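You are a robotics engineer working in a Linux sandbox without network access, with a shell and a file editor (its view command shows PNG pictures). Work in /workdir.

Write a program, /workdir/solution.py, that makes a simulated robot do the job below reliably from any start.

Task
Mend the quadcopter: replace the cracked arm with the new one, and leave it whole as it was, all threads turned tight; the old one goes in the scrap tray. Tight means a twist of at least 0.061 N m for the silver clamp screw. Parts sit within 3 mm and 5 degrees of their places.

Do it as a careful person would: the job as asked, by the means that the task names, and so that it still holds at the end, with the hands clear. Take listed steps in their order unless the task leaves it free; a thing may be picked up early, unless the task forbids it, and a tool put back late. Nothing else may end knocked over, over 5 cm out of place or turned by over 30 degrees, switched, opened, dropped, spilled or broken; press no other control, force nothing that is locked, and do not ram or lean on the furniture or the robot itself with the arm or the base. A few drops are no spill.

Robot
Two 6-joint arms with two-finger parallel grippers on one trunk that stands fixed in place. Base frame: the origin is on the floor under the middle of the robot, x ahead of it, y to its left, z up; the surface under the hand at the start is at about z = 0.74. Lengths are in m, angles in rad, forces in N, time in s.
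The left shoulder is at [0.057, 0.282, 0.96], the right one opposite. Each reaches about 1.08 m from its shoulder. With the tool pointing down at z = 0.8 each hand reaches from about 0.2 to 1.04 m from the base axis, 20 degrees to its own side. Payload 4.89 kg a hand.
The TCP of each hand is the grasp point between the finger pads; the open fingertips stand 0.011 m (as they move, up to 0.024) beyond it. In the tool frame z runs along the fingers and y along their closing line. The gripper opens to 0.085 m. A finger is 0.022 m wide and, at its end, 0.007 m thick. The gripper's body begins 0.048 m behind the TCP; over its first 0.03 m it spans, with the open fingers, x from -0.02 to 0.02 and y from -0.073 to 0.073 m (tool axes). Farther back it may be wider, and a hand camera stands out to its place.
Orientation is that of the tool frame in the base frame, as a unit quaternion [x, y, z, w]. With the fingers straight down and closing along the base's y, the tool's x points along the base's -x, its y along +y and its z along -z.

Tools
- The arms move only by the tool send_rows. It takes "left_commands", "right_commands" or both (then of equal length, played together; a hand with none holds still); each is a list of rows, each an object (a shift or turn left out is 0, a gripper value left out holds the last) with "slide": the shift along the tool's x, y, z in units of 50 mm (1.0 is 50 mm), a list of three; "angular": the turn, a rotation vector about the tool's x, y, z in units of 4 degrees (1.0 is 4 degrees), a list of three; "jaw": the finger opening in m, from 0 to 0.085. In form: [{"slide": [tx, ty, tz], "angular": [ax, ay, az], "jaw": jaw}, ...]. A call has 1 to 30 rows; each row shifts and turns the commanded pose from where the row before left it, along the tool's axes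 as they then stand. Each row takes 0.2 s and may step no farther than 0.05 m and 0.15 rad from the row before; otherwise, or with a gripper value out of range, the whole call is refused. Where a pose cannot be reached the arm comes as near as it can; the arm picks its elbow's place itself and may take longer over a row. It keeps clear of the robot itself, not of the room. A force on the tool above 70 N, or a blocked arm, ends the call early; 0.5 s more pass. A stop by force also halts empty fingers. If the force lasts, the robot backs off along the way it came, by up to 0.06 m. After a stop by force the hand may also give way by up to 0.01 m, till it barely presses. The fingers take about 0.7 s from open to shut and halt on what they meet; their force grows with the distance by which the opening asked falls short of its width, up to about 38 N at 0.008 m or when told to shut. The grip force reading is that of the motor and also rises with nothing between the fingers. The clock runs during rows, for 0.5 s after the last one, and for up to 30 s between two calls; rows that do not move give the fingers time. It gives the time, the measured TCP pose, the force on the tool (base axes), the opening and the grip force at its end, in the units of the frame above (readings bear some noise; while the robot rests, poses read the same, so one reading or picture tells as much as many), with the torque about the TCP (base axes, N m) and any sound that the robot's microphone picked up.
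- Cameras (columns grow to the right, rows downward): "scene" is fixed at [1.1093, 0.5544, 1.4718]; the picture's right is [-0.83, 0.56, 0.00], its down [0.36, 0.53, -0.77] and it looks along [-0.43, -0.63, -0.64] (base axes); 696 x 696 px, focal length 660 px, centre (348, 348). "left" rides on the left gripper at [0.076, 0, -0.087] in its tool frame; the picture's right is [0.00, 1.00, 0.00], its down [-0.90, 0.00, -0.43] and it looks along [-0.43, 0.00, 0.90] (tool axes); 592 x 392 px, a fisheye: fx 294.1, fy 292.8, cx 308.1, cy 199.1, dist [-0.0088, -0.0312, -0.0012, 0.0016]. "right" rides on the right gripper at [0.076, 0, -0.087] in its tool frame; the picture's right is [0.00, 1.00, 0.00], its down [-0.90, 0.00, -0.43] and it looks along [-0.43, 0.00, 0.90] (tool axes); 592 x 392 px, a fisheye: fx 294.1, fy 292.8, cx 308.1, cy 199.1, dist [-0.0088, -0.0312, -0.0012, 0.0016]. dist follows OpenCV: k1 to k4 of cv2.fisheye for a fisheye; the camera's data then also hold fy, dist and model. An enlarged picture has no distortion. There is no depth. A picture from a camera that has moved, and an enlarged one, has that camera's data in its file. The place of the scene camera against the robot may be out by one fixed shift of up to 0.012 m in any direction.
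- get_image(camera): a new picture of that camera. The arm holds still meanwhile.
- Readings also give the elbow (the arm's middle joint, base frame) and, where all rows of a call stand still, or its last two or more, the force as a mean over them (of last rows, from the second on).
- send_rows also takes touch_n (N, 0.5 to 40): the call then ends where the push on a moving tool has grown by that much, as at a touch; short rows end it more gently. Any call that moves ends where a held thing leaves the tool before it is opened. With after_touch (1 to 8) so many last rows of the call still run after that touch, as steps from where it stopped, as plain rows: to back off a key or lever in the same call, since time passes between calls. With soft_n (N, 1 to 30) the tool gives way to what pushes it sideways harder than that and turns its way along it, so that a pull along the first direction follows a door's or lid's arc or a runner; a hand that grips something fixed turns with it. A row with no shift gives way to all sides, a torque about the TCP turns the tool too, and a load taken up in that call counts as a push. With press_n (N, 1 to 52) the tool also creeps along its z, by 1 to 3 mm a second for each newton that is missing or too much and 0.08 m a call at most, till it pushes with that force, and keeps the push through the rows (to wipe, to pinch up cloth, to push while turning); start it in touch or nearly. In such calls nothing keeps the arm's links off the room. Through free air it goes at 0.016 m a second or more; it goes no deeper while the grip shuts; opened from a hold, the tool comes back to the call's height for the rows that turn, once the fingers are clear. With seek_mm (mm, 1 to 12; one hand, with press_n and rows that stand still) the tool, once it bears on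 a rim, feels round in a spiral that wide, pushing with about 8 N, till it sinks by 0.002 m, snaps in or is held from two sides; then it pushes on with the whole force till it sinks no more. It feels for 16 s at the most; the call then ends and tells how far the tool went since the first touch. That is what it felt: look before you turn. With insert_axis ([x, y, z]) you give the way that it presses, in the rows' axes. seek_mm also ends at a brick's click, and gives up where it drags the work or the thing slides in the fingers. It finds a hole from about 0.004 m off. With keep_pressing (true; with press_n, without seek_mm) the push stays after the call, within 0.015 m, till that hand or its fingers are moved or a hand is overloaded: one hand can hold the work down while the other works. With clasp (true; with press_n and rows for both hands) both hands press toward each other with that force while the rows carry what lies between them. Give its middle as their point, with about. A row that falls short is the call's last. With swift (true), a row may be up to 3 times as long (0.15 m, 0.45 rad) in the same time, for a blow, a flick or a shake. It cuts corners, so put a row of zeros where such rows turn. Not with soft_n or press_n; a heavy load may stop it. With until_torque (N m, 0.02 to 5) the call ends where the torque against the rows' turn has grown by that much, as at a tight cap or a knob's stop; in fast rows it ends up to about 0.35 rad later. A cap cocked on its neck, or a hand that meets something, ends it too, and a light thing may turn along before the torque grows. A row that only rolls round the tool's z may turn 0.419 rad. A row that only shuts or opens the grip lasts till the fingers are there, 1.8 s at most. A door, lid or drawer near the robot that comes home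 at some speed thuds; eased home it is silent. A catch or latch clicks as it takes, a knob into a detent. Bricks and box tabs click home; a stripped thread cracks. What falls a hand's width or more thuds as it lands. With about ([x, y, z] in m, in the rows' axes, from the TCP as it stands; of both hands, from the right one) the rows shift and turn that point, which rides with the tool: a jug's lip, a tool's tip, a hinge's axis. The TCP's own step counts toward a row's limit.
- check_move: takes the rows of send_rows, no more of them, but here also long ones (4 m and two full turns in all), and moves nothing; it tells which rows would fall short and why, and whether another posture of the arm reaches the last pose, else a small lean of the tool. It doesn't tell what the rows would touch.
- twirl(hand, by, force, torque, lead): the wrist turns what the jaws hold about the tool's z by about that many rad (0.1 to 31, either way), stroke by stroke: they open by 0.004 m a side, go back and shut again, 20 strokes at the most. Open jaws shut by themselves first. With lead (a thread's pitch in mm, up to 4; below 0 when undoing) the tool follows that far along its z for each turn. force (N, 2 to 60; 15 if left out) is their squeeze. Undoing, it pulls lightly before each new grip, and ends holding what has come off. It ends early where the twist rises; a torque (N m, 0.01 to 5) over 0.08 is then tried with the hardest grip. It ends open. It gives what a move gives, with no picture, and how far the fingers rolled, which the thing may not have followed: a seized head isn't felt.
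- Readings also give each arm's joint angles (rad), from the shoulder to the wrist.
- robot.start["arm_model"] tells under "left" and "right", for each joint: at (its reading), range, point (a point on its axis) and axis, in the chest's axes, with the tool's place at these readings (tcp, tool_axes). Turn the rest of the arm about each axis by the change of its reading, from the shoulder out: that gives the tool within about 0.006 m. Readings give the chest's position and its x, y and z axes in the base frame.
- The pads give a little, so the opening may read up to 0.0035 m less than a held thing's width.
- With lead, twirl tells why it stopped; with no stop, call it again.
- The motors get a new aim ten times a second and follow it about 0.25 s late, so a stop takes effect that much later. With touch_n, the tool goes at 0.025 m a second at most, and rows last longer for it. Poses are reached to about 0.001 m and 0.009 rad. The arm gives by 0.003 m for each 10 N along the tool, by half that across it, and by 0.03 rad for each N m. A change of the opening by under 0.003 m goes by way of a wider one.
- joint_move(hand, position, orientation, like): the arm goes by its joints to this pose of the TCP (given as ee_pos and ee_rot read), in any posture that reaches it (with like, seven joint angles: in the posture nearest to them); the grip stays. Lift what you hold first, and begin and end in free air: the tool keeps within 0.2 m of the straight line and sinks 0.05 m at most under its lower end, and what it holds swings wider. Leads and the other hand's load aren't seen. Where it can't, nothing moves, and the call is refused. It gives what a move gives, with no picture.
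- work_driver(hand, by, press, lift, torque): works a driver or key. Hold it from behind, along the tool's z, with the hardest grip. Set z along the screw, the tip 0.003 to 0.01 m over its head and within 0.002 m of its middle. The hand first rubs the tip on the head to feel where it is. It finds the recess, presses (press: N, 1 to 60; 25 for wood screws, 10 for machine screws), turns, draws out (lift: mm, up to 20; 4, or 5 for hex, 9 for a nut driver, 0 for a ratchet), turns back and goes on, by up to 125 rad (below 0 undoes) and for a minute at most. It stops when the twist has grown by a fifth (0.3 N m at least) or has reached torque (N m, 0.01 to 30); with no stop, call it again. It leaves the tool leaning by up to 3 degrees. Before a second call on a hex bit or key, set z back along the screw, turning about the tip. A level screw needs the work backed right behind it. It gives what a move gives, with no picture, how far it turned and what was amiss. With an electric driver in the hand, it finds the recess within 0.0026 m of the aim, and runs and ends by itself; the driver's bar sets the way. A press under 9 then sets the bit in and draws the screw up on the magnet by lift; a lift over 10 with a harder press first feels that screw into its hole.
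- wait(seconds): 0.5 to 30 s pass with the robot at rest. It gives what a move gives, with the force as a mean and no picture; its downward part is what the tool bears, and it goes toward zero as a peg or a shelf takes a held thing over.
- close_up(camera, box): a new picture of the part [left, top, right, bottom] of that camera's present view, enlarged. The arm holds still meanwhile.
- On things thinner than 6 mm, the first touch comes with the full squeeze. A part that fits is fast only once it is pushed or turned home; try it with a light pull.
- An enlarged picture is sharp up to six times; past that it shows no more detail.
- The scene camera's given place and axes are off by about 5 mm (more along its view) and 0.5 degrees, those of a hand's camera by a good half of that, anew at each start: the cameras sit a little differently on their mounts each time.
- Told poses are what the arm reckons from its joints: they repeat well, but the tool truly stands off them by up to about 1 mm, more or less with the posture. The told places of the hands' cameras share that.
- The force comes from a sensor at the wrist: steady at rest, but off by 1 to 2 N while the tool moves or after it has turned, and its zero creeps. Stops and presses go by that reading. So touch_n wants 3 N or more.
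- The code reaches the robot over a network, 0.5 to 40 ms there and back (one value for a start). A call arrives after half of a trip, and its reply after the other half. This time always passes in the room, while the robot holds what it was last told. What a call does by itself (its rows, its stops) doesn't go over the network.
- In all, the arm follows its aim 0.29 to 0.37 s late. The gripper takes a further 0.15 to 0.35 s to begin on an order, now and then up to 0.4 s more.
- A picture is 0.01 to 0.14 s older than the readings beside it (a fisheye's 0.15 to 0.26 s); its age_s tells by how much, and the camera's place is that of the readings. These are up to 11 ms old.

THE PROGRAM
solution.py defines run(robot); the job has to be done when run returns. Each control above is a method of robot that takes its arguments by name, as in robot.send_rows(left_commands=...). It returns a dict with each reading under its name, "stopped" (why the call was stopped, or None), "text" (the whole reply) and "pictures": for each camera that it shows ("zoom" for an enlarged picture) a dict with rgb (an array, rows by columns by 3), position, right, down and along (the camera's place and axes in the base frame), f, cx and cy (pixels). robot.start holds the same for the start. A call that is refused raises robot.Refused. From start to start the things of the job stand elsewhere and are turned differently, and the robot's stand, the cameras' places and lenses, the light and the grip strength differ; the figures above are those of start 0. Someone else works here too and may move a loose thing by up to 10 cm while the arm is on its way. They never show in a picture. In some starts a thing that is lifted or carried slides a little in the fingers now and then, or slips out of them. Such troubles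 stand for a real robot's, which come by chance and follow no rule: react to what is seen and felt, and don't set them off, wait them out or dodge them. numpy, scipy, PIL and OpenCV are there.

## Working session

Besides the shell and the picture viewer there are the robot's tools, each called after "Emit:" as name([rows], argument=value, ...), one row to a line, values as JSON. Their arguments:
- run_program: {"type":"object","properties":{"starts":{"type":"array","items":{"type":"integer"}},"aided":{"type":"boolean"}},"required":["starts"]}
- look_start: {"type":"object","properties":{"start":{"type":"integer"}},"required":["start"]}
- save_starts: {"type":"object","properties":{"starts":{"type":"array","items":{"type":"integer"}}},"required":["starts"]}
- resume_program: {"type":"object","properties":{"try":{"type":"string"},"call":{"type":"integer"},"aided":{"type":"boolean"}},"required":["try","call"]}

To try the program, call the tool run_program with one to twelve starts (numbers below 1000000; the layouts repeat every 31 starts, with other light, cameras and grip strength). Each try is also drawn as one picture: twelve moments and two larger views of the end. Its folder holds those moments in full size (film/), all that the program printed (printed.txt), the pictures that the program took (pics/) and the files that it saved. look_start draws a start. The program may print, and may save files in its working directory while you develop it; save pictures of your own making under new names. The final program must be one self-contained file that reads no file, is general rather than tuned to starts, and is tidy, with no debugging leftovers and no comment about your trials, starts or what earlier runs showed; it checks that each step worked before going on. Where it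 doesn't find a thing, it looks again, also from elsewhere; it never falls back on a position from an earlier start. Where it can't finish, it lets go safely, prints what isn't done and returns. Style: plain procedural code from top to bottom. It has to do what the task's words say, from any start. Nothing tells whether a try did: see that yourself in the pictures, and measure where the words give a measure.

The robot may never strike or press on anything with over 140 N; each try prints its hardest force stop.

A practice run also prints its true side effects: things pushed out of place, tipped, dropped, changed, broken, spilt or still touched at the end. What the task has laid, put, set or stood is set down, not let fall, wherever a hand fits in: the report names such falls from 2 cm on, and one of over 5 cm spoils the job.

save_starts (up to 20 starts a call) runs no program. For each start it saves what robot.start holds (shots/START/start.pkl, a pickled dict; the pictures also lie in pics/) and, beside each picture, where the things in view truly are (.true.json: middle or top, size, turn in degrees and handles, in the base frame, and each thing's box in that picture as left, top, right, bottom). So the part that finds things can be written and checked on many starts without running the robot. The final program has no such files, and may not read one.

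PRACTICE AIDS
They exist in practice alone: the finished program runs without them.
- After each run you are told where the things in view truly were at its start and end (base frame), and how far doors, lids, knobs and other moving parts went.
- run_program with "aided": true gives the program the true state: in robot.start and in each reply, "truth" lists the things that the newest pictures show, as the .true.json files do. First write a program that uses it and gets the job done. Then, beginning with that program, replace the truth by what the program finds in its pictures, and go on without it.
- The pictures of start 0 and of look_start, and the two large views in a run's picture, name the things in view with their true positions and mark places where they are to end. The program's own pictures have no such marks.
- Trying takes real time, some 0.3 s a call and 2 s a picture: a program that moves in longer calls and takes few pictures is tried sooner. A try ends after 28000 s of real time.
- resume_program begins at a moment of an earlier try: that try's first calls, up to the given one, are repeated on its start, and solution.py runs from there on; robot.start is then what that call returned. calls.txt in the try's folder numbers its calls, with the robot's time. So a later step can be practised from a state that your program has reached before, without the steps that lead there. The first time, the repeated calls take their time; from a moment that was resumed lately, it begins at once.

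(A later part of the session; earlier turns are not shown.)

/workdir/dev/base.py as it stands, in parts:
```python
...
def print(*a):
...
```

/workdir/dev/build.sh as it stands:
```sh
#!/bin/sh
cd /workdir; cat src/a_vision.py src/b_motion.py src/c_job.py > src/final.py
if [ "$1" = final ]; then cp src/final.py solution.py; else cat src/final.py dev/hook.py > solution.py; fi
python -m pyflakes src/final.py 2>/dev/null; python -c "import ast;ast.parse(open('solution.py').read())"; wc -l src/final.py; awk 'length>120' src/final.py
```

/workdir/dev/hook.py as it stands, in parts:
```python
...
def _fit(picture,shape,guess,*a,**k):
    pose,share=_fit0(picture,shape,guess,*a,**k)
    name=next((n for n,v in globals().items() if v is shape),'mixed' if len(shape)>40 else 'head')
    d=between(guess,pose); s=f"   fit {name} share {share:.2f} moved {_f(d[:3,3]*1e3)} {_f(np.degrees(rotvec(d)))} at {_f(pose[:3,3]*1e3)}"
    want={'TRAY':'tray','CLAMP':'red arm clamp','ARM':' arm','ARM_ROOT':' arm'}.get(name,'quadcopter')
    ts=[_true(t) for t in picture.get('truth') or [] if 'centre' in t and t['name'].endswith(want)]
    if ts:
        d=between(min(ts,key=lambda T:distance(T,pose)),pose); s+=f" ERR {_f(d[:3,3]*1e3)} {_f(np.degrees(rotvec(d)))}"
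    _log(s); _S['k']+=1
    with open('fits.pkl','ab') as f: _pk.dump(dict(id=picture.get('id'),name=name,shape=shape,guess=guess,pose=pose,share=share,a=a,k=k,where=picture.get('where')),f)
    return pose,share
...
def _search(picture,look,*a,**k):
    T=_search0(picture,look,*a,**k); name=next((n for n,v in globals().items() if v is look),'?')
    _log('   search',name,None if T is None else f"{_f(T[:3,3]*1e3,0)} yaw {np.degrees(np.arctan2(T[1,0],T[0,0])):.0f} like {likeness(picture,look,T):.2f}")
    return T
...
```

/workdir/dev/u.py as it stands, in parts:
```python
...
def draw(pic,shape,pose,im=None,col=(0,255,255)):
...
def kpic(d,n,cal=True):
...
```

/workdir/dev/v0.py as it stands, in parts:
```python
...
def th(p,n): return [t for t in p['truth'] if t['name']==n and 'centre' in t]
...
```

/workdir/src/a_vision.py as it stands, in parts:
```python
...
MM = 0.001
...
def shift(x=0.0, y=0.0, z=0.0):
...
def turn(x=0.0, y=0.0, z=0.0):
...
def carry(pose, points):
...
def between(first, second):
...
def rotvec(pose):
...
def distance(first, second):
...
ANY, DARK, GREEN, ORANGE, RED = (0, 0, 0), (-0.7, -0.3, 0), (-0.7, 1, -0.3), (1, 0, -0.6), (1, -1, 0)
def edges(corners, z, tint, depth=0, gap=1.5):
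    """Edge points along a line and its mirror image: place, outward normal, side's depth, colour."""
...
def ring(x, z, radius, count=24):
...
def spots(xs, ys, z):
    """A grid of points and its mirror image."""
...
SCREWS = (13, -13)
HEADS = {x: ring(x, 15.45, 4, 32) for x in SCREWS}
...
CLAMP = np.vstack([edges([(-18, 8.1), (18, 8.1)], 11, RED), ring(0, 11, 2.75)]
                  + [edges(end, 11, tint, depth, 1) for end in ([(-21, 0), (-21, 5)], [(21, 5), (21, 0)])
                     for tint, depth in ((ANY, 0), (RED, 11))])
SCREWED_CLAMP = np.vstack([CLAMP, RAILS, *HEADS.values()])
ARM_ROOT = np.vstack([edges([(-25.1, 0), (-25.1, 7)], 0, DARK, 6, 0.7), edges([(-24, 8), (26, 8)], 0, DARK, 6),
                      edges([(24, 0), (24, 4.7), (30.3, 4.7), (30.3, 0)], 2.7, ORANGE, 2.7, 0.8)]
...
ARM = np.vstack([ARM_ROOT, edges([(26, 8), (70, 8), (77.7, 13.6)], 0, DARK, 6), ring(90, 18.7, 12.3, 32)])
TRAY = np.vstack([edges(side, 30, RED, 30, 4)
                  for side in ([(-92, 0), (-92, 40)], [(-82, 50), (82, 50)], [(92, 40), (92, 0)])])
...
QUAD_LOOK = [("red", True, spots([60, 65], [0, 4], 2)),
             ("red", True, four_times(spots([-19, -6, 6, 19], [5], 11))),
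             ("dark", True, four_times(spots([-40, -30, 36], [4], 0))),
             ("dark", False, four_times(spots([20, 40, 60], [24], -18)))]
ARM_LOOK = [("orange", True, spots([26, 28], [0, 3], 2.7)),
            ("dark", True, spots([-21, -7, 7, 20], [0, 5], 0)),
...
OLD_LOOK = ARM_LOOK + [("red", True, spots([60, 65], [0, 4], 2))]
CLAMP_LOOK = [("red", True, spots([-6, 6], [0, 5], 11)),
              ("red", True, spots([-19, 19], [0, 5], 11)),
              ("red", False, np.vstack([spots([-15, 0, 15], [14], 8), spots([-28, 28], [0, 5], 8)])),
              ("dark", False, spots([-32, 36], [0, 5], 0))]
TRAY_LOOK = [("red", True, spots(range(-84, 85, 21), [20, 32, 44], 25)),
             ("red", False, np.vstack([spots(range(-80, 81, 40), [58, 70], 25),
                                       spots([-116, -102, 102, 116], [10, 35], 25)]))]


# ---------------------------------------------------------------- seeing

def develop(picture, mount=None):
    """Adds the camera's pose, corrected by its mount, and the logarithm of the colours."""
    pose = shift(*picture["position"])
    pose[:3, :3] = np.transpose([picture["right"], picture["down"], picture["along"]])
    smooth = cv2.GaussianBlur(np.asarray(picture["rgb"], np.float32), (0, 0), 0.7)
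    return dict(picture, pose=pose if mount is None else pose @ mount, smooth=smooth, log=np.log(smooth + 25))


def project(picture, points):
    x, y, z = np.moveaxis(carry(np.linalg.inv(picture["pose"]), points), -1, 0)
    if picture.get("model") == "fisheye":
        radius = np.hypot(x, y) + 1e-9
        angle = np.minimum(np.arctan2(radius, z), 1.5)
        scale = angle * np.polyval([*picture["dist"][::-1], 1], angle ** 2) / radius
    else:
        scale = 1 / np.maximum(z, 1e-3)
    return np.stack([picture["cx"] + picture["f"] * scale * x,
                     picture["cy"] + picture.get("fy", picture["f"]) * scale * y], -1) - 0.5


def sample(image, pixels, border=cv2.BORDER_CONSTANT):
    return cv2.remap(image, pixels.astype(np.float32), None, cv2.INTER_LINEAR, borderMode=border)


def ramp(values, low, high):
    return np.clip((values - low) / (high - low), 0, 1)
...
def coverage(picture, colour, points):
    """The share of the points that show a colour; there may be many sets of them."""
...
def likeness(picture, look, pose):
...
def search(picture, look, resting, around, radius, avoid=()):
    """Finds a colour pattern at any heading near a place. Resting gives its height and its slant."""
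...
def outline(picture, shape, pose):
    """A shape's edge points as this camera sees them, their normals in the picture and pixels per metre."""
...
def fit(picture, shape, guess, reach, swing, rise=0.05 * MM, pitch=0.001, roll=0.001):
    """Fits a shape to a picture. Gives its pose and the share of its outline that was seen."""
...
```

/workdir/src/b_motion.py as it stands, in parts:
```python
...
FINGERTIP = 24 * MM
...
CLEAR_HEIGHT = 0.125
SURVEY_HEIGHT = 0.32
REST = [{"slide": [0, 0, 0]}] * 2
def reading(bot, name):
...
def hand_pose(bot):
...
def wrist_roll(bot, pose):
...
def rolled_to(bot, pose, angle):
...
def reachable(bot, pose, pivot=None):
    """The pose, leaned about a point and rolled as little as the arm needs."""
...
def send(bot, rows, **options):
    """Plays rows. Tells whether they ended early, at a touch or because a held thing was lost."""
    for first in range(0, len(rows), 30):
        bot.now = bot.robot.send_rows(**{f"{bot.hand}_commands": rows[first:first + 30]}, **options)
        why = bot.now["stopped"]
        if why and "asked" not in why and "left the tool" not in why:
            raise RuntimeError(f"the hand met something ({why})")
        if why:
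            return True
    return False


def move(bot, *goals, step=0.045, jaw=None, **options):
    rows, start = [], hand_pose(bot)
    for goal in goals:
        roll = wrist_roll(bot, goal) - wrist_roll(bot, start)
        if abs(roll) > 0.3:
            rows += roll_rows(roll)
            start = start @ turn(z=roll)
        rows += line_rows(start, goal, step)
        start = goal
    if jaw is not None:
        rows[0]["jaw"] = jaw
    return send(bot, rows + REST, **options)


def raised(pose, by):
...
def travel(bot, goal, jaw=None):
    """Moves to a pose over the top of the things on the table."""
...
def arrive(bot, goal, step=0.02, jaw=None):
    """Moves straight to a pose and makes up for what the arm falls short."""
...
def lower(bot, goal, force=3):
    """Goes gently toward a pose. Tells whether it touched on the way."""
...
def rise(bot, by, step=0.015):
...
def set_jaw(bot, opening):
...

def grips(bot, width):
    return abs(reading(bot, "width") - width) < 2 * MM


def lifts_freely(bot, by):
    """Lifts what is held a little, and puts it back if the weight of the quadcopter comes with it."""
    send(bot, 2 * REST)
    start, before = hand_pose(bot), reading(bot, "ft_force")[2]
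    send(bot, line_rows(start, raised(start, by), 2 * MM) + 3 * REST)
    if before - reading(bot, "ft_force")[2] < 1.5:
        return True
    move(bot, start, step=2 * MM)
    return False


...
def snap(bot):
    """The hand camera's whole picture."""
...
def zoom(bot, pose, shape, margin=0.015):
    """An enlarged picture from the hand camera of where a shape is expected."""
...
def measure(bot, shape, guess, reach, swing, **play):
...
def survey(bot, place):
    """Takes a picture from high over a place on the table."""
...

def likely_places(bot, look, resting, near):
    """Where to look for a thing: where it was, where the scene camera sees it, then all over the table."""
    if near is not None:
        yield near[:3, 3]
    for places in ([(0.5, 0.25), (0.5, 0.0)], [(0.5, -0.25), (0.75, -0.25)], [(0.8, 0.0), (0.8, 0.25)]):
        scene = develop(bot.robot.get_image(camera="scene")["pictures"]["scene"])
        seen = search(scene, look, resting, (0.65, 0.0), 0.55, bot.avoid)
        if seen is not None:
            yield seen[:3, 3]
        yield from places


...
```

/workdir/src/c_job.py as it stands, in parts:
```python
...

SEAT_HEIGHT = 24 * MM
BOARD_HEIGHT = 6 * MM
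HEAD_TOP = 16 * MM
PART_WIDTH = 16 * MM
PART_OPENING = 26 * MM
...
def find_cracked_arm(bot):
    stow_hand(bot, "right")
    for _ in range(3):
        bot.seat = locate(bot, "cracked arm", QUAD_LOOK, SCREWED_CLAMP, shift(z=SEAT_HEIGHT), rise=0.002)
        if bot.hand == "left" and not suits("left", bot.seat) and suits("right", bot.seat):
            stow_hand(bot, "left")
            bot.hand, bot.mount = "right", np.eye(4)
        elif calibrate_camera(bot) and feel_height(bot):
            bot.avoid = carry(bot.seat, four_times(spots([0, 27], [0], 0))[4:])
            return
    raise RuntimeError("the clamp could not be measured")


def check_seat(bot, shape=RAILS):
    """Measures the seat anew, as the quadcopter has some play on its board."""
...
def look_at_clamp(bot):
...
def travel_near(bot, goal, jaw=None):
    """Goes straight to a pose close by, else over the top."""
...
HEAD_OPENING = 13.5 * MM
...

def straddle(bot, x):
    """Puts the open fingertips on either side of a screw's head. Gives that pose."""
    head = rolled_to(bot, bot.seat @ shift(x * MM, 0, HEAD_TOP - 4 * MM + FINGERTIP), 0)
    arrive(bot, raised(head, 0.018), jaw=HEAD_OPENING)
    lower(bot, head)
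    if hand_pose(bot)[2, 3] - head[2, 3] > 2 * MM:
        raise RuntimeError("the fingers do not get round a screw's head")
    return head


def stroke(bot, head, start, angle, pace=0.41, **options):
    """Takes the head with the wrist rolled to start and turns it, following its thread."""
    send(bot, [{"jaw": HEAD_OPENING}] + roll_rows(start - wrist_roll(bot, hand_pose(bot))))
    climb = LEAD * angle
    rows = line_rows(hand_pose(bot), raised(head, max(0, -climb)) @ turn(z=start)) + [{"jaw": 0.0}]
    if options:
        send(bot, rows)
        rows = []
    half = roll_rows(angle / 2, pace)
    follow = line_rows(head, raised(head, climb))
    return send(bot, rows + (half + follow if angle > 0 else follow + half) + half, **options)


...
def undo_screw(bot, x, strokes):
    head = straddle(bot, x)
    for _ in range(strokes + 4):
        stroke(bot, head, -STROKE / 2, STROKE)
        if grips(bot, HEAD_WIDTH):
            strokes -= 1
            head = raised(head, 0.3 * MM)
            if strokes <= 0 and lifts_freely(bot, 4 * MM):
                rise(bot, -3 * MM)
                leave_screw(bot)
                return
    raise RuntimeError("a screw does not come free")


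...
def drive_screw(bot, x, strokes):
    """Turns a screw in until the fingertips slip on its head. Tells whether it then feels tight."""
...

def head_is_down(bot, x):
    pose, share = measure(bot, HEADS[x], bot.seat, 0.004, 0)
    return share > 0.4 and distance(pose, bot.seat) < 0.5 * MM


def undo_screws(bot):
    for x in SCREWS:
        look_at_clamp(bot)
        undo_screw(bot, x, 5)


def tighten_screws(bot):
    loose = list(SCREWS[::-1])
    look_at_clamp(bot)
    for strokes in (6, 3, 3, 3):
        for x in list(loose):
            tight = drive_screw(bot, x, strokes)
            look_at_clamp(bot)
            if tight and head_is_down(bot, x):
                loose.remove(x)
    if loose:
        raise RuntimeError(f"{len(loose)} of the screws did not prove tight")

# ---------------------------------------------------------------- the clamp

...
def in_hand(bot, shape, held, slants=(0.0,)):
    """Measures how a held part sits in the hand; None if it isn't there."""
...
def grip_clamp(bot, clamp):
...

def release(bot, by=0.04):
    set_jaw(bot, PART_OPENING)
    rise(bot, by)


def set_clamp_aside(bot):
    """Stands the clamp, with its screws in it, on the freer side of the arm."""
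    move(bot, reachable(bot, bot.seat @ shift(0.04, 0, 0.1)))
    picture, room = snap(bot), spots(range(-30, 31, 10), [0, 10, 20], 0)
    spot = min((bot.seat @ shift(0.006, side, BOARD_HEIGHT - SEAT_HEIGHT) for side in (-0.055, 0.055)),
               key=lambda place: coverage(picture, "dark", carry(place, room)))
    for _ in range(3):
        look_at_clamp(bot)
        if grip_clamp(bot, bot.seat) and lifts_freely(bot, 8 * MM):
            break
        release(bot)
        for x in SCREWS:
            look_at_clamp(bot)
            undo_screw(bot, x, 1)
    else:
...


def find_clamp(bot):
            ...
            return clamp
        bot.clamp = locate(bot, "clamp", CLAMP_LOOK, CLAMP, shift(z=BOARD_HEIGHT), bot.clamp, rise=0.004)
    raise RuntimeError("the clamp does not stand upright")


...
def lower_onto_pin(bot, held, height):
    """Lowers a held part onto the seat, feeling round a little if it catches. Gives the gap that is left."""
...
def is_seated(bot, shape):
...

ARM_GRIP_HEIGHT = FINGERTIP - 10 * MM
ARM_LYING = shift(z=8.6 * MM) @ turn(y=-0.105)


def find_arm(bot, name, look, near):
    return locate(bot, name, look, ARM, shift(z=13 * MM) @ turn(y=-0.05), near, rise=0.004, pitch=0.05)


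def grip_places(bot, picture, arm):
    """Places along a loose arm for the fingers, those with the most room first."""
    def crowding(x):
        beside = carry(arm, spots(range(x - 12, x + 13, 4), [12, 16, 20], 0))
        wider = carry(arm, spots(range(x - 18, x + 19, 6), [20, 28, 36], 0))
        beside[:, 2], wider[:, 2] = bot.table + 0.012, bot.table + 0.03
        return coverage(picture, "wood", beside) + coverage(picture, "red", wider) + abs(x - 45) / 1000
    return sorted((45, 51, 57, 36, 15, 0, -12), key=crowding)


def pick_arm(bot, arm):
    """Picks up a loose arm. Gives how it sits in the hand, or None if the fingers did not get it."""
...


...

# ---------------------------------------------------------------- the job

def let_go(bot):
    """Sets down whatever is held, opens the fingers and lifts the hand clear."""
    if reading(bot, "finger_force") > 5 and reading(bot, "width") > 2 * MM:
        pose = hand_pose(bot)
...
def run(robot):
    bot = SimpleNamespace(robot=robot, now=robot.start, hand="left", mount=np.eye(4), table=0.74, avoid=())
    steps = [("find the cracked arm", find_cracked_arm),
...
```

View /workdir/dev/t.png

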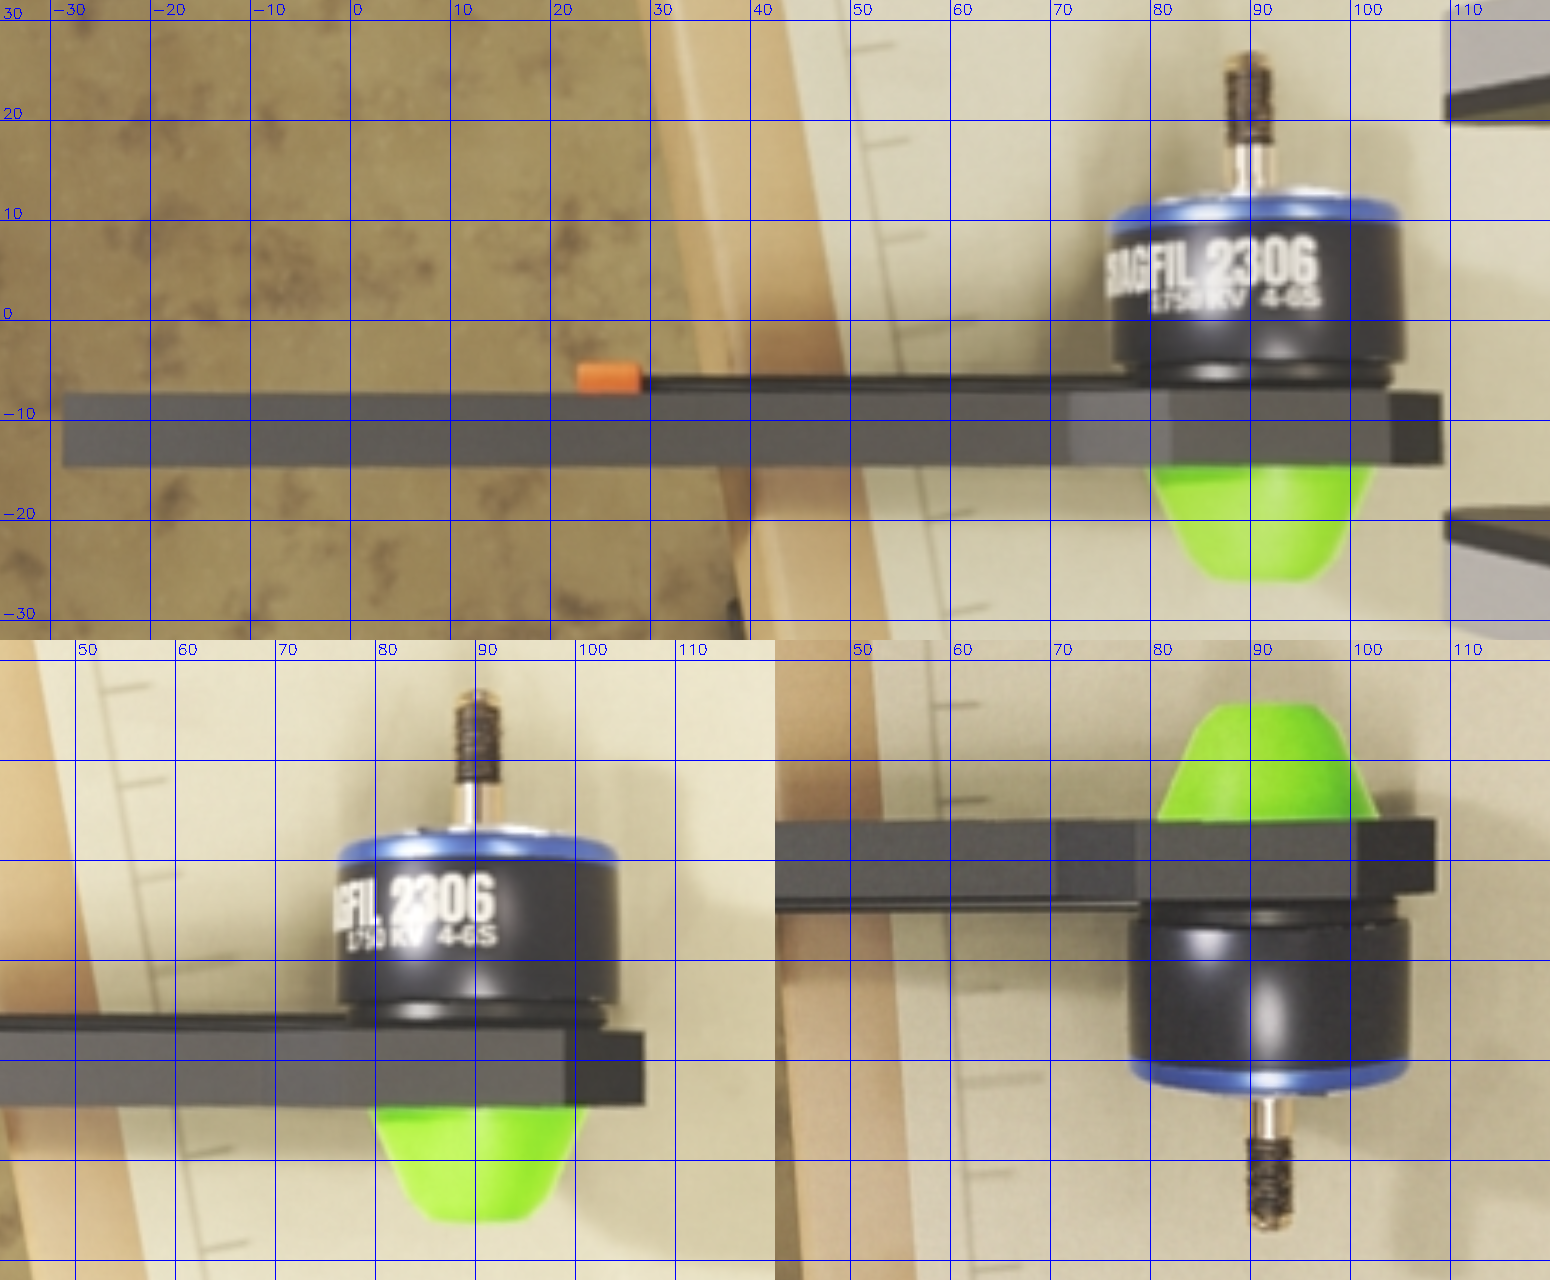

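```bash
cd /workdir; cp -r src src_v1; python - <<'E'
def sub(p,*pairs):
    s=open(p).read()
    for a,b in zip(pairs[::2],pairs[1::2]):
        assert s.count(a)==1,(p,a,s.count(a))
        s=s.replace(a,b)
    open(p,'w').write(s)
def cut(p,a,b,new):
    s=open(p).read(); i=s.index(a); j=s.index(b,i) if b else len(s)
    open(p,'w').write(s[:i]+new+s[j:])
A,B,C='src/a_vision.py','src/b_motion.py','src/c_job.py'
cut(A,'ARM_ROOT = ','TRAY = np','''PLATE_ROOT = np.vstack([edges([(-25.1, 0), (-25.1, 7)], 0, DARK, 6, 0.7), edges([(-24, 8), (26, 8)], 0, DARK, 6)]
                       + [ring(x, 0, 2.8, 12) for x in (-13, 0, 13)])
PLATE_NECK = edges([(26, 8), (70, 8), (77.7, 13.6)], 0, DARK, 6)
ARM_ROOT = np.vstack([PLATE_ROOT, edges([(24, 0), (24, 4.7), (30.3, 4.7), (30.3, 0)], 2.7, ORANGE, 2.7, 0.8)])
ARM = np.vstack([ARM_ROOT, PLATE_NECK, ring(90, 18.7, 12.3, 32)])
ARM_UNDERSIDE = np.vstack([PLATE_ROOT, PLATE_NECK, ring(90, 1, 10.5, 48)])
ARM_SIDES = np.vstack([edges([(70, -3), (-25, -3), (-25, 3), (23, 3)], 0, DARK, 16, 1),
                       edges([(24, 3), (24, 5.7), (30.3, 5.7), (30.3, 3)], -3.3, ORANGE, 9.4, 0.8),
                       edges([(76, 6), (76, 21), (104, 21), (104, 6)], -8, DARK, 0, 1),
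                       edges([(100.5, -4), (95.5, -15), (84.5, -15), (79.5, -4)], -8, GREEN, 0, 0.5)])
''')
cut(A,'ARM_LOOK = ','CLAMP_LOOK = ','''PLATE_LOOK = [("dark", True, spots([-21, -7, 7, 20], [0, 5], 0)),
              ("dark", True, spots([35, 43, 52], [5], 0)),
              ("dark", True, np.vstack([spots([73], [5], 0), spots([77, 80], [11], 0)])),
              ("dark", False, np.vstack([spots([-20, -10, 0, 20, 40, 60], [14], -3), spots([-34, -44], [0, 6], -3)]))]
SIDES_LOOK = [("green", True, spots([86, 90, 94], [-7, -11], -3)),
              ("dark", True, spots([80, 90, 100], [5, 17], 0)),
              ("dark", True, spots([-20, 0, 20, 40, 75, 85, 95], [0], 0)),
              ("green", False, spots([74, 106], [-7, -11], -8)),
              ("dark", False, spots([-20, 0, 20, 40, 60, 113], [-9, 11], -8))]
''')
sub(A,'''spots([-116, -102, 102, 116], [10, 35], 25)]))]
''','''spots([-116, -102, 102, 116], [10, 35], 25)]))]

SEAT_HEIGHT = 24 * MM
BOARD_HEIGHT = 6 * MM
ON_FOOT = shift(z=8.6 * MM) @ turn(y=-0.105)
ON_SIDE = shift(z=17.5 * MM) @ turn(y=-0.058)
ON_BACK = shift(z=13 * MM) @ turn(y=-0.29)


def way(look, shape, resting, side=0):
    """A way for a thing to lie: its colours, its outline, its pose over the table and where a motor points."""
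    return SimpleNamespace(look=look, shape=shape, resting=resting, side=side)


def arm_ways(band):
    """The ways for an arm to lie. The band is the colour where the cracked one has its tape."""
    plate = PLATE_LOOK + [(band, True, spots([60, 65], [4], 0))]
    sides = SIDES_LOOK + [(band, True, spots([60, 65], [0], 0))]
    return [way([("orange", True, spots([26, 28], [0, 3], 2.7))] + plate, ARM, ON_FOOT),
            way([("green", True, spots([87, 93], [0, 4], 10))] + plate, ARM_UNDERSIDE, ON_BACK),
            way([(colour, shows, points[0::2]) for colour, shows, points in sides], ARM_SIDES[0::2], ON_SIDE, 1),
            way([(colour, shows, points[1::2]) for colour, shows, points in sides], ARM_SIDES[1::2], ON_SIDE, -1)]


WAYS = {"quadcopter": [way(QUAD_LOOK, SCREWED_CLAMP, shift(z=SEAT_HEIGHT))],
        "clamp": [way(CLAMP_LOOK, CLAMP, shift(z=BOARD_HEIGHT))],
        "scrap tray": [way(TRAY_LOOK, TRAY, np.eye(4))],
        "cracked arm": arm_ways("red"),
        "new arm": arm_ways("dark")}
''')

sub(B,'SURVEY_HEIGHT = 0.32','SURVEY_HEIGHT = 0.33',
'''    """Plays rows. Tells whether they ended early, at a touch or because a held thing was lost."""''',
'''    """Plays rows. Tells whether they ended at a touch or a twist, and notes where a held thing was lost."""''',
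'''        if why and "asked" not in why and "left the tool" not in why:
            raise RuntimeError(f"the hand met something ({why})")
        if why:
            return True
    return False
''','''        if why and "left the tool" in why:
            bot.near = hand_pose(bot)
            break
        if why and "asked" in why:
            return True
        if why:
            raise RuntimeError(f"the hand met something ({why})")
    return False
''',
'''    return send(bot, rows + REST, **options)
''','''    touched = send(bot, rows + REST, **options)
    if bot.now["stopped"] and not touched:
        return move(bot, *goals, step=step, jaw=jaw, **options)
    return touched
''',
'''def grips(bot, width):
    return abs(reading(bot, "width") - width) < 2 * MM


def lifts_freely(bot, by):
    """Lifts what is held a little, and puts it back if the weight of the quadcopter comes with it."""
''','''def holds(bot):
    return reading(bot, "finger_force") > 5 and reading(bot, "width") > 2 * MM


def grips(bot, width):
    return holds(bot) and abs(reading(bot, "width") - width) < 2 * MM


def lifts_freely(bot, by, pull):
    """Lifts what is held a little, and puts it back if the quadcopter hangs on it with that pull."""
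''','''reading(bot, "ft_force")[2] < 1.5''','''reading(bot, "ft_force")[2] < pull''')
cut(B,'def likely_places',None,'''def sightings(bot, picture, ways, around, radius):
    """The poses and ways in which a thing may lie in a picture, the likeliest first."""
    found = [(search(picture, lie.look, raised(lie.resting, bot.table), around, radius, bot.avoid), lie)
             for lie in ways]
    return sorted((pair for pair in found if pair[0] is not None),
                  key=lambda pair: -likeness(picture, pair[1].look, pair[0]))


def likely_places(bot, ways, near):
    """Where to look for a thing: where it was, where the scene camera sees it, then all over the table."""
    if near is not None:
        yield near[:3, 3]
    for places in ([(0.5, 0.25), (0.5, 0.0)], [(0.5, -0.25), (0.75, -0.25)], [(0.8, 0.0), (0.8, 0.25)]):
        scene = develop(bot.robot.get_image(camera="scene")["pictures"]["scene"])
        yield from [pose[:3, 3] for pose, _ in sightings(bot, scene, ways, (0.65, 0.0), 0.55)[:1]]
        yield from places


def locate(bot, name, near=None, **play):
    """Finds a thing by its colours from high up, and makes sure of it by its outline. Gives its pose and way."""
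    for place in likely_places(bot, WAYS[name], near):
        seen = sightings(bot, survey(bot, place), WAYS[name], place, 0.3)
        if seen and np.linalg.norm(seen[0][0][:2, 3] - place[:2]) > 0.07:
            place = seen[0][0][:3, 3]
            seen = sightings(bot, survey(bot, place), WAYS[name], place, 0.2)
        best, best_score = None, 0.15
        for guess, lie in seen:
            picture = zoom(bot, guess, lie.shape, 0.035)
            middle = lie.look[0][2].mean(0)
            for yaw in (0, np.pi):
                start = guess @ shift(*middle) @ turn(z=yaw) @ shift(*-middle)
                pose, share = fit(picture, lie.shape, start, 0.012, 0.15, **play)
                score = share * likeness(bot.lens, lie.look, pose)
                if share > 0.35 and score > best_score:
                    best, best_score = (pose, lie), score
        if best:
            return best
    raise RuntimeError(f"the {name} was not found")
''')

sub(C,'''SEAT_HEIGHT = 24 * MM
BOARD_HEIGHT = 6 * MM
''','',
'''bot.seat = locate(bot, "cracked arm", QUAD_LOOK, SCREWED_CLAMP, shift(z=SEAT_HEIGHT), rise=0.002)''','''bot.seat, _ = locate(bot, "quadcopter", rise=0.002)''',
'lifts_freely(bot, 4 * MM)','lifts_freely(bot, 4 * MM, 1.8)',
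'grip_clamp(bot, bot.seat) and lifts_freely(bot, 8 * MM)','grip_clamp(bot, bot.seat) and lifts_freely(bot, 8 * MM, 3.5)',
'''        for x in SCREWS:
            look_at_clamp(bot)
            undo_screw(bot, x, 1)
''','''        undo_screws(bot, 1)
''',
'''bot.clamp = locate(bot, "clamp", CLAMP_LOOK, CLAMP, shift(z=BOARD_HEIGHT), bot.clamp, rise=0.004)''','''bot.clamp, _ = locate(bot, "clamp", bot.clamp, rise=0.004)''',
'''def release(bot, by=0.04):
    set_jaw(bot, PART_OPENING)
''','''def release(bot, by=0.04):
    if holds(bot):
        bot.near = hand_pose(bot)
    set_jaw(bot, float(reading(bot, "width")) + 0.01)
''',
'''    if reading(bot, "finger_force") > 5 and reading(bot, "width") > 2 * MM:''','''    if holds(bot):''',
'''mount=np.eye(4), table=0.74, avoid=())''','''mount=np.eye(4), table=0.74, avoid=(), near=None)''')
cut(C,'def straddle','def stroke','''def straddle(bot, x):
    """Puts the open fingertips on either side of a screw's head. Gives that pose."""
    for _ in range(3):
        look_at_clamp(bot)
        head = rolled_to(bot, bot.seat @ shift(x * MM, 0, HEAD_TOP - 4 * MM + FINGERTIP), 0)
        arrive(bot, raised(head, 0.018), jaw=HEAD_OPENING)
        lower(bot, head)
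        if hand_pose(bot)[2, 3] - head[2, 3] < 2 * MM:
            return head
        rise(bot, 0.02)
    raise RuntimeError("the fingers do not get round a screw's head")


''')
cut(C,'def head_is_down','# ---------------------------------------------------------------- the clamp','''def head_is_down(bot, x):
    """Looks at a head from the side, where one that stood high would seem to be off its hole."""
    move(bot, raised(hand_pose(bot), 0.008), jaw=0.06, step=0.001)
    picture = zoom(bot, bot.seat, CLAMP)
    clamp, _ = fit(picture, CLAMP, bot.seat, 0.004, 0.04)
    head, share = fit(picture, HEADS[x], clamp, 0.004, 0)
    return share > 0.4 and distance(head, clamp) < 1 * MM


def undo_screws(bot, strokes=5):
    for x in SCREWS:
        undo_screw(bot, x, strokes)


def tighten_screws(bot):
    tight = [any(drive_screw(bot, x, strokes) and head_is_down(bot, x) for strokes in (6, 3, 3)) for x in SCREWS[::-1]]
    if not all(tight):
        raise RuntimeError(f"{tight.count(False)} of the screws did not prove tight")


''')
cut(C,'ARM_GRIP_HEIGHT = ','def grip_places','''ARM_GRIP_HEIGHT = FINGERTIP - 10 * MM
ARM_MIDDLE = 41 * MM
CARRY_HEIGHT = 0.078


def find_arm(bot, name):
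    return locate(bot, name, bot.near, rise=0.006, pitch=0.08)


def front(bot):
    """The free place on the table in front of the seat."""
    return rolled_to(bot, bot.seat @ shift(0.2, 0, -SEAT_HEIGHT), 0)


''')
cut(C,'def pick_arm','# ---------------------------------------------------------------- the job','''def look_at_arm(bot, arm, shape):
    travel(bot, reachable(bot, arm @ shift(0.08, 0, 0.1)), jaw=0.024)
    picture = zoom(bot, arm, shape)
    return (picture, *fit(picture, shape, arm, 0.01, 0.08, rise=0.008, pitch=0.08, roll=0.02))


def pick_arm(bot, arm, shape):
    """Picks up a loose arm. Gives how it sits in the hand, or None if the fingers did not get it."""
    bot.near = arm
    picture, arm, share = look_at_arm(bot, arm, shape)
    places = grip_places(bot, picture, arm)
    while share > 0.4 and places:
        along = shift(places[0] * MM, 0, ARM_GRIP_HEIGHT)
        places = [x for x in places if abs(x - places[0]) > 8]
        move(bot, reachable(bot, arm @ along) @ shift(z=0.04), step=0.02)
        arm, share = measure(bot, shape, arm, 0.005, 0.04, rise=0.003, pitch=0.03, roll=0.01)
        if share < 0.4:
            break
        grip = reachable(bot, arm @ along)
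        arrive(bot, grip @ shift(z=0.036))
        if lower(bot, grip):
            rise(bot, 0.5 * MM)
        if between(grip, hand_pose(bot))[2, 3] < 6 * MM:
            set_jaw(bot, 0.0)
            if holds(bot):
                held = between(hand_pose(bot), arm)
                rise(bot, 0.03 if between(bot.seat, grip)[0, 3] > 0.08 else 0.08, step=0.006)
                return shift(held[0, 3], 0, held[2, 3]) @ turn(y=rotvec(held)[1])
            release(bot)
            break
        move(bot, grip @ shift(z=0.04), step=0.02)
    return None


def carry_arm(bot, goal):
    """Carries the held arm low to over a pose, turning it in front of the quadcopter. Tells whether it is held."""
    start = hand_pose(bot)
    height = max(start[2, 3], goal[2, 3], bot.table + CARRY_HEIGHT)
    ahead = np.r_[front(bot)[:2, 3], height]
    poses = [raised(start, height - start[2, 3]), shift(*ahead - start[:3, 3]) @ start,
             shift(*ahead - goal[:3, 3]) @ goal, raised(goal, height - goal[2, 3])]
    for pose in poses:
        if holds(bot):
            move(bot, reachable(bot, pose), step=0.03)
    return holds(bot)


def set_down(bot, pose):
    """Lowers what is held until it touches, at about that pose of the hand."""
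    if not lower(bot, raised(pose, -0.02)) and holds(bot):
        raise RuntimeError("there is nothing to set the arm down on")


def lift_cracked_arm(bot):
    along = shift(45 * MM, 0, ARM_GRIP_HEIGHT)
    for _ in range(3):
        travel_near(bot, raised(bot.seat @ along, 0.045))
        check_seat(bot)
        arrive(bot, raised(bot.seat @ along, 0.02), jaw=PART_OPENING)
        lower(bot, bot.seat @ along)
        set_jaw(bot, 0.0)
        if grips(bot, PART_WIDTH) and lifts_freely(bot, 8 * MM, 3.5) and lifts_freely(bot, 10 * MM, 3.5):
            return np.linalg.inv(along)
        release(bot)
    raise RuntimeError("the cracked arm does not come out")


def find_tray(bot, near):
    tray, _ = locate(bot, "scrap tray", near)
    return min(tray, tray @ turn(z=np.pi), key=lambda pose: abs(wrist_roll(bot, pose)))


def tray_is_at(bot, tray):
    """Whether the tray's floor shows on both sides of the held arm, and its sides where they should be."""
    picture = snap(bot)
    seen, share = fit(picture, TRAY, tray, 0.01, 0.05)
    floor = carry(tray, spots(range(-60, 21, 10), [25, 32, 39], 4))
    return share > 0.25 and abs(between(tray, seen)[1, 3]) < 0.008 and coverage(picture, "red", floor) > 0.6


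def scrap_cracked_arm(bot):
    tray = find_tray(bot, None)
    held, resting = lift_cracked_arm(bot), ON_FOOT
    for _ in range(8):
        if holds(bot):
            down = reachable(bot, tray @ shift(-ARM_MIDDLE, 0, 4 * MM) @ resting @ np.linalg.inv(held))
            if carry_arm(bot, down) and tray_is_at(bot, tray):
                set_down(bot, down)
                if tray_is_at(bot, tray):
                    release(bot, 0.06)
        tray = find_tray(bot, tray)
        if not holds(bot):
            if coverage(bot.lens, "dark", carry(tray, spots(range(-80, 81, 4), range(2, 41, 4), 12))) > 0.06:
                return
            arm, lie = find_arm(bot, "cracked arm")
            held, resting = pick_arm(bot, arm, lie.shape), lie.resting
    raise RuntimeError("the cracked arm does not lie in the tray")


def stand_arm_up(bot, arm, lie):
    """Takes an arm that lies on its side by the motor, with the hand aslant, and swings it onto its foot."""
    _, arm, share = look_at_arm(bot, arm, lie.shape)
    if share < 0.5:
        return
    arm = raised(arm, bot.table + 14 * MM - (arm @ shift(90 * MM, 0, -8 * MM))[2, 3])
    upright = arm @ shift(0, 3 * MM * lie.side, -8 * MM) @ turn(x=-np.pi / 2 * lie.side)
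    grip = (arm @ shift(90 * MM, 16 * MM * lie.side, -12 * MM) @ turn(x=-0.6 * lie.side)
            @ turn(z=-np.pi / 2 * lie.side) @ shift(z=FINGERTIP))
    move(bot, grip @ shift(z=0.07), jaw=0.042)
    arrive(bot, grip @ shift(z=0.03))
    lower(bot, grip)
    set_jaw(bot, 0.0)
    if grips(bot, 28 * MM):
        down = front(bot) @ shift(-ARM_MIDDLE) @ ON_FOOT @ between(upright, grip)
        move(bot, raised(grip, 0.04), raised(down, 0.025), step=0.008)
        set_down(bot, down)
    release(bot, 0.06)


def seat_new_arm(bot, held):
    """Puts the held arm in the seat, if the fingers are clear of its root. Tells whether it sits there."""
    waiting = reachable(bot, bot.seat @ shift(0.05, 0, 0.028) @ np.linalg.inv(held))
    if held[0, 3] > -0.033 or not carry_arm(bot, waiting):
        return False
    move(bot, waiting)
    held = in_hand(bot, ARM_ROOT, held, (0.0, -0.15, 0.15))
    if held is None or held[0, 3] > -0.033 or abs(rotvec(held)[1]) > 0.2:
        return False
    check_seat(bot)
    move(bot, raised(bot.seat, 0.022) @ np.linalg.inv(held), step=0.012)
    if lower_onto_pin(bot, held, 0.016) > 2 * MM:
        return False
    release(bot)
    check_seat(bot)
    return is_seated(bot, ARM)


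def fit_new_arm(bot):
    bot.near = front(bot)
    for _ in range(12):
        arm, lie = find_arm(bot, "new arm")
        aside = front(bot) @ shift(-ARM_MIDDLE) @ lie.resting
        if lie.side and distance(arm, aside) < 0.05 and abs(wrist_roll(bot, arm)) < 0.5:
            stand_arm_up(bot, arm, lie)
            continue
        held = pick_arm(bot, arm, lie.shape)
        if grips(bot, PART_WIDTH) and lie.shape is ARM and seat_new_arm(bot, held):
            return
        if holds(bot):
            down = aside @ turn(x=0.7 if lie.shape is ARM_UNDERSIDE else 0) @ np.linalg.inv(held)
            if carry_arm(bot, down):
                set_down(bot, down)
                release(bot)
    raise RuntimeError("the new arm does not sit in its place")


''')
sub('dev/hook.py',"'mixed' if len(shape)>40 else 'head')","'SIDE' if len(shape)==len(ARM_SIDES)//2 else 'mixed' if len(shape)>40 else 'head')",
"name=next((n for n,v in globals().items() if v is look),'?')","name=next((f'{n}{i}' for n,v in WAYS.items() for i,w in enumerate(v) if w.look is look),'?')")
open('dev/ed.py','w').write('''def sub(p,*pairs):
    s=open(p).read()
    for a,b in zip(pairs[::2],pairs[1::2]):
        assert s.count(a)==1,(p,a,s.count(a))
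        s=s.replace(a,b)
    open(p,'w').write(s)
def cut(p,a,b,new):
    s=open(p).read(); i=s.index(a); j=s.index(b,i) if b else len(s)
    open(p,'w').write(s[:i]+new+s[j:])
A,B,C='src/a_vision.py','src/b_motion.py','src/c_job.py'
''')
E
dev/build.sh
cat > dev/t_way.py <<'E'
from u import *
ims=[]
for d,n,z,name in (('012_start7',80,81,'new arm'),('012_start19',85,86,'new arm'),('011_start10',93,90,'cracked arm'),('011_start10',90,90,'cracked arm'),('011_start11',121,122,'new arm'),('012_start7',80,83,'new arm')):
    p=kpic(d,n); t=th(p,name)[0]; q=kpic(d,z); best=None
    for i,w in enumerate(WAYS[name]):
        t0=time.time(); T=search(p,w.look,shift(z=0.74)@w.resting,t['centre'],0.3)
        if T is None: print(d,n,i,None); continue
        P,s=fit(q,w.shape,T,0.012,0.15,rise=0.006,pitch=0.08); L=likeness(p,w.look,P)
        print(d,n,i,f'like {likeness(p,w.look,T):.2f} share {s:.2f} like {L:.2f}',(P@shift(0.041))[:3,3]*1e3-np.array(t['centre'])*1e3,'pitch',np.degrees(np.arcsin(P[2,0])).round(1),round(time.time()-t0,1))
        if best is None or s*L>best[0]: best=(s*L,P,w)
    ims.append(cv2.copyMakeBorder(draw(q,best[2].shape,best[1]),0,592-q['rgb'].shape[0],0,0,0))
cv2.imwrite('dev/t.png',np.vstack([np.hstack(ims[:3]),np.hstack(ims[3:])])[:,:,::-1])
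E
python dev/t_way.py
```

```text
1055 src/final.py
012_start7 80 0 like 0.18 share 0.00 like 0.18 [ 258.34 -159.92    5.9 ] pitch 6.0 0.3
012_start7 80 1 like 0.09 share 0.40 like 0.06 [-15.14  -5.49  11.78] pitch 13.4 0.3
012_start7 80 2 like 0.80 share 0.54 like 0.60 [-12.19  -6.25  14.96] pitch 1.9 0.3
012_start7 80 3 like 0.17 share 0.13 like 0.07 [ 62.7  -46.21   9.72] pitch 1.4 0.3
012_start19 85 0 like 0.11 share 0.00 like 0.11 [ 293.5 -214.2    4.9] pitch 6.0 0.3
012_start19 85 1 like 0.08 share 0.38 like 0.04 [ 9.26 10.31 10.8 ] pitch 14.1 0.3
012_start19 85 2 like 0.19 share 0.14 like 0.00 [ 35.9  -75.59  13.12] pitch 4.7 0.3
012_start19 85 3 like 0.95 share 0.84 like 0.81 [ 6.8   7.23 11.61] pitch 10.1 0.3
011_start10 93 0 like 0.21 share 0.25 like 0.00 [ 31.58 -19.26 -26.03] pitch 6.3 0.6
011_start10 93 1 like 0.23 share 0.22 like 0.00 [ 14.38   0.92 -13.51] pitch 17.0 0.3
011_start10 93 2 like 0.35 share 0.20 like 0.02 [-20.22 -26.12 -16.3 ] pitch 2.5 0.4
011_start10 93 3 like 0.47 share 0.26 like 0.19 [  9.35  -5.88 -12.72] pitch 4.5 0.4
011_start10 90 0 like 0.09 share 0.49 like 0.02 [ 55.32  72.3  -16.86] pitch 6.9 0.5
011_start10 90 1 like 0.22 share 0.22 like 0.00 [-13.81 -32.87 -12.08] pitch 15.2 0.4
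011_start10 90 2 like 0.28 share 0.17 like 0.15 [ -8.85 -25.17 -16.28] pitch 2.8 0.4
011_start10 90 3 like 0.64 share 0.40 like 0.38 [ 22.83 -17.77 -11.24] pitch 7.5 0.4
011_start11 121 0 like 0.97 share 0.90 like 1.00 [-0.94 -1.2  -7.39] pitch 7.1 0.4
011_start11 121 1 like 0.29 share 0.00 like 0.29 [ 57.5  308.77   3.72] pitch 16.6 0.3
011_start11 121 2 like 0.43 share 0.00 like 0.43 [ 36.34 345.91  -1.12] pitch 3.3 0.3
011_start11 121 3 like 0.42 share 0.00 like 0.42 [ 56.61 252.54  -1.12] pitch 3.3 0.3
012_start7 80 0 like 0.18 share 0.00 like 0.18 [ 258.34 -159.92    5.9 ] pitch 6.0 0.3
012_start7 80 1 like 0.09 share 0.32 like 0.00 [-7.38  1.51 14.79] pitch 15.1 0.3
012_start7 80 2 like 0.80 share 0.76 like 0.67 [-9.76 -4.59 10.79] pitch 8.1 0.3
012_start7 80 3 like 0.17 share 0.20 like 0.00 [ 63.85 -46.57  15.86] pitch 4.8 0.3
```

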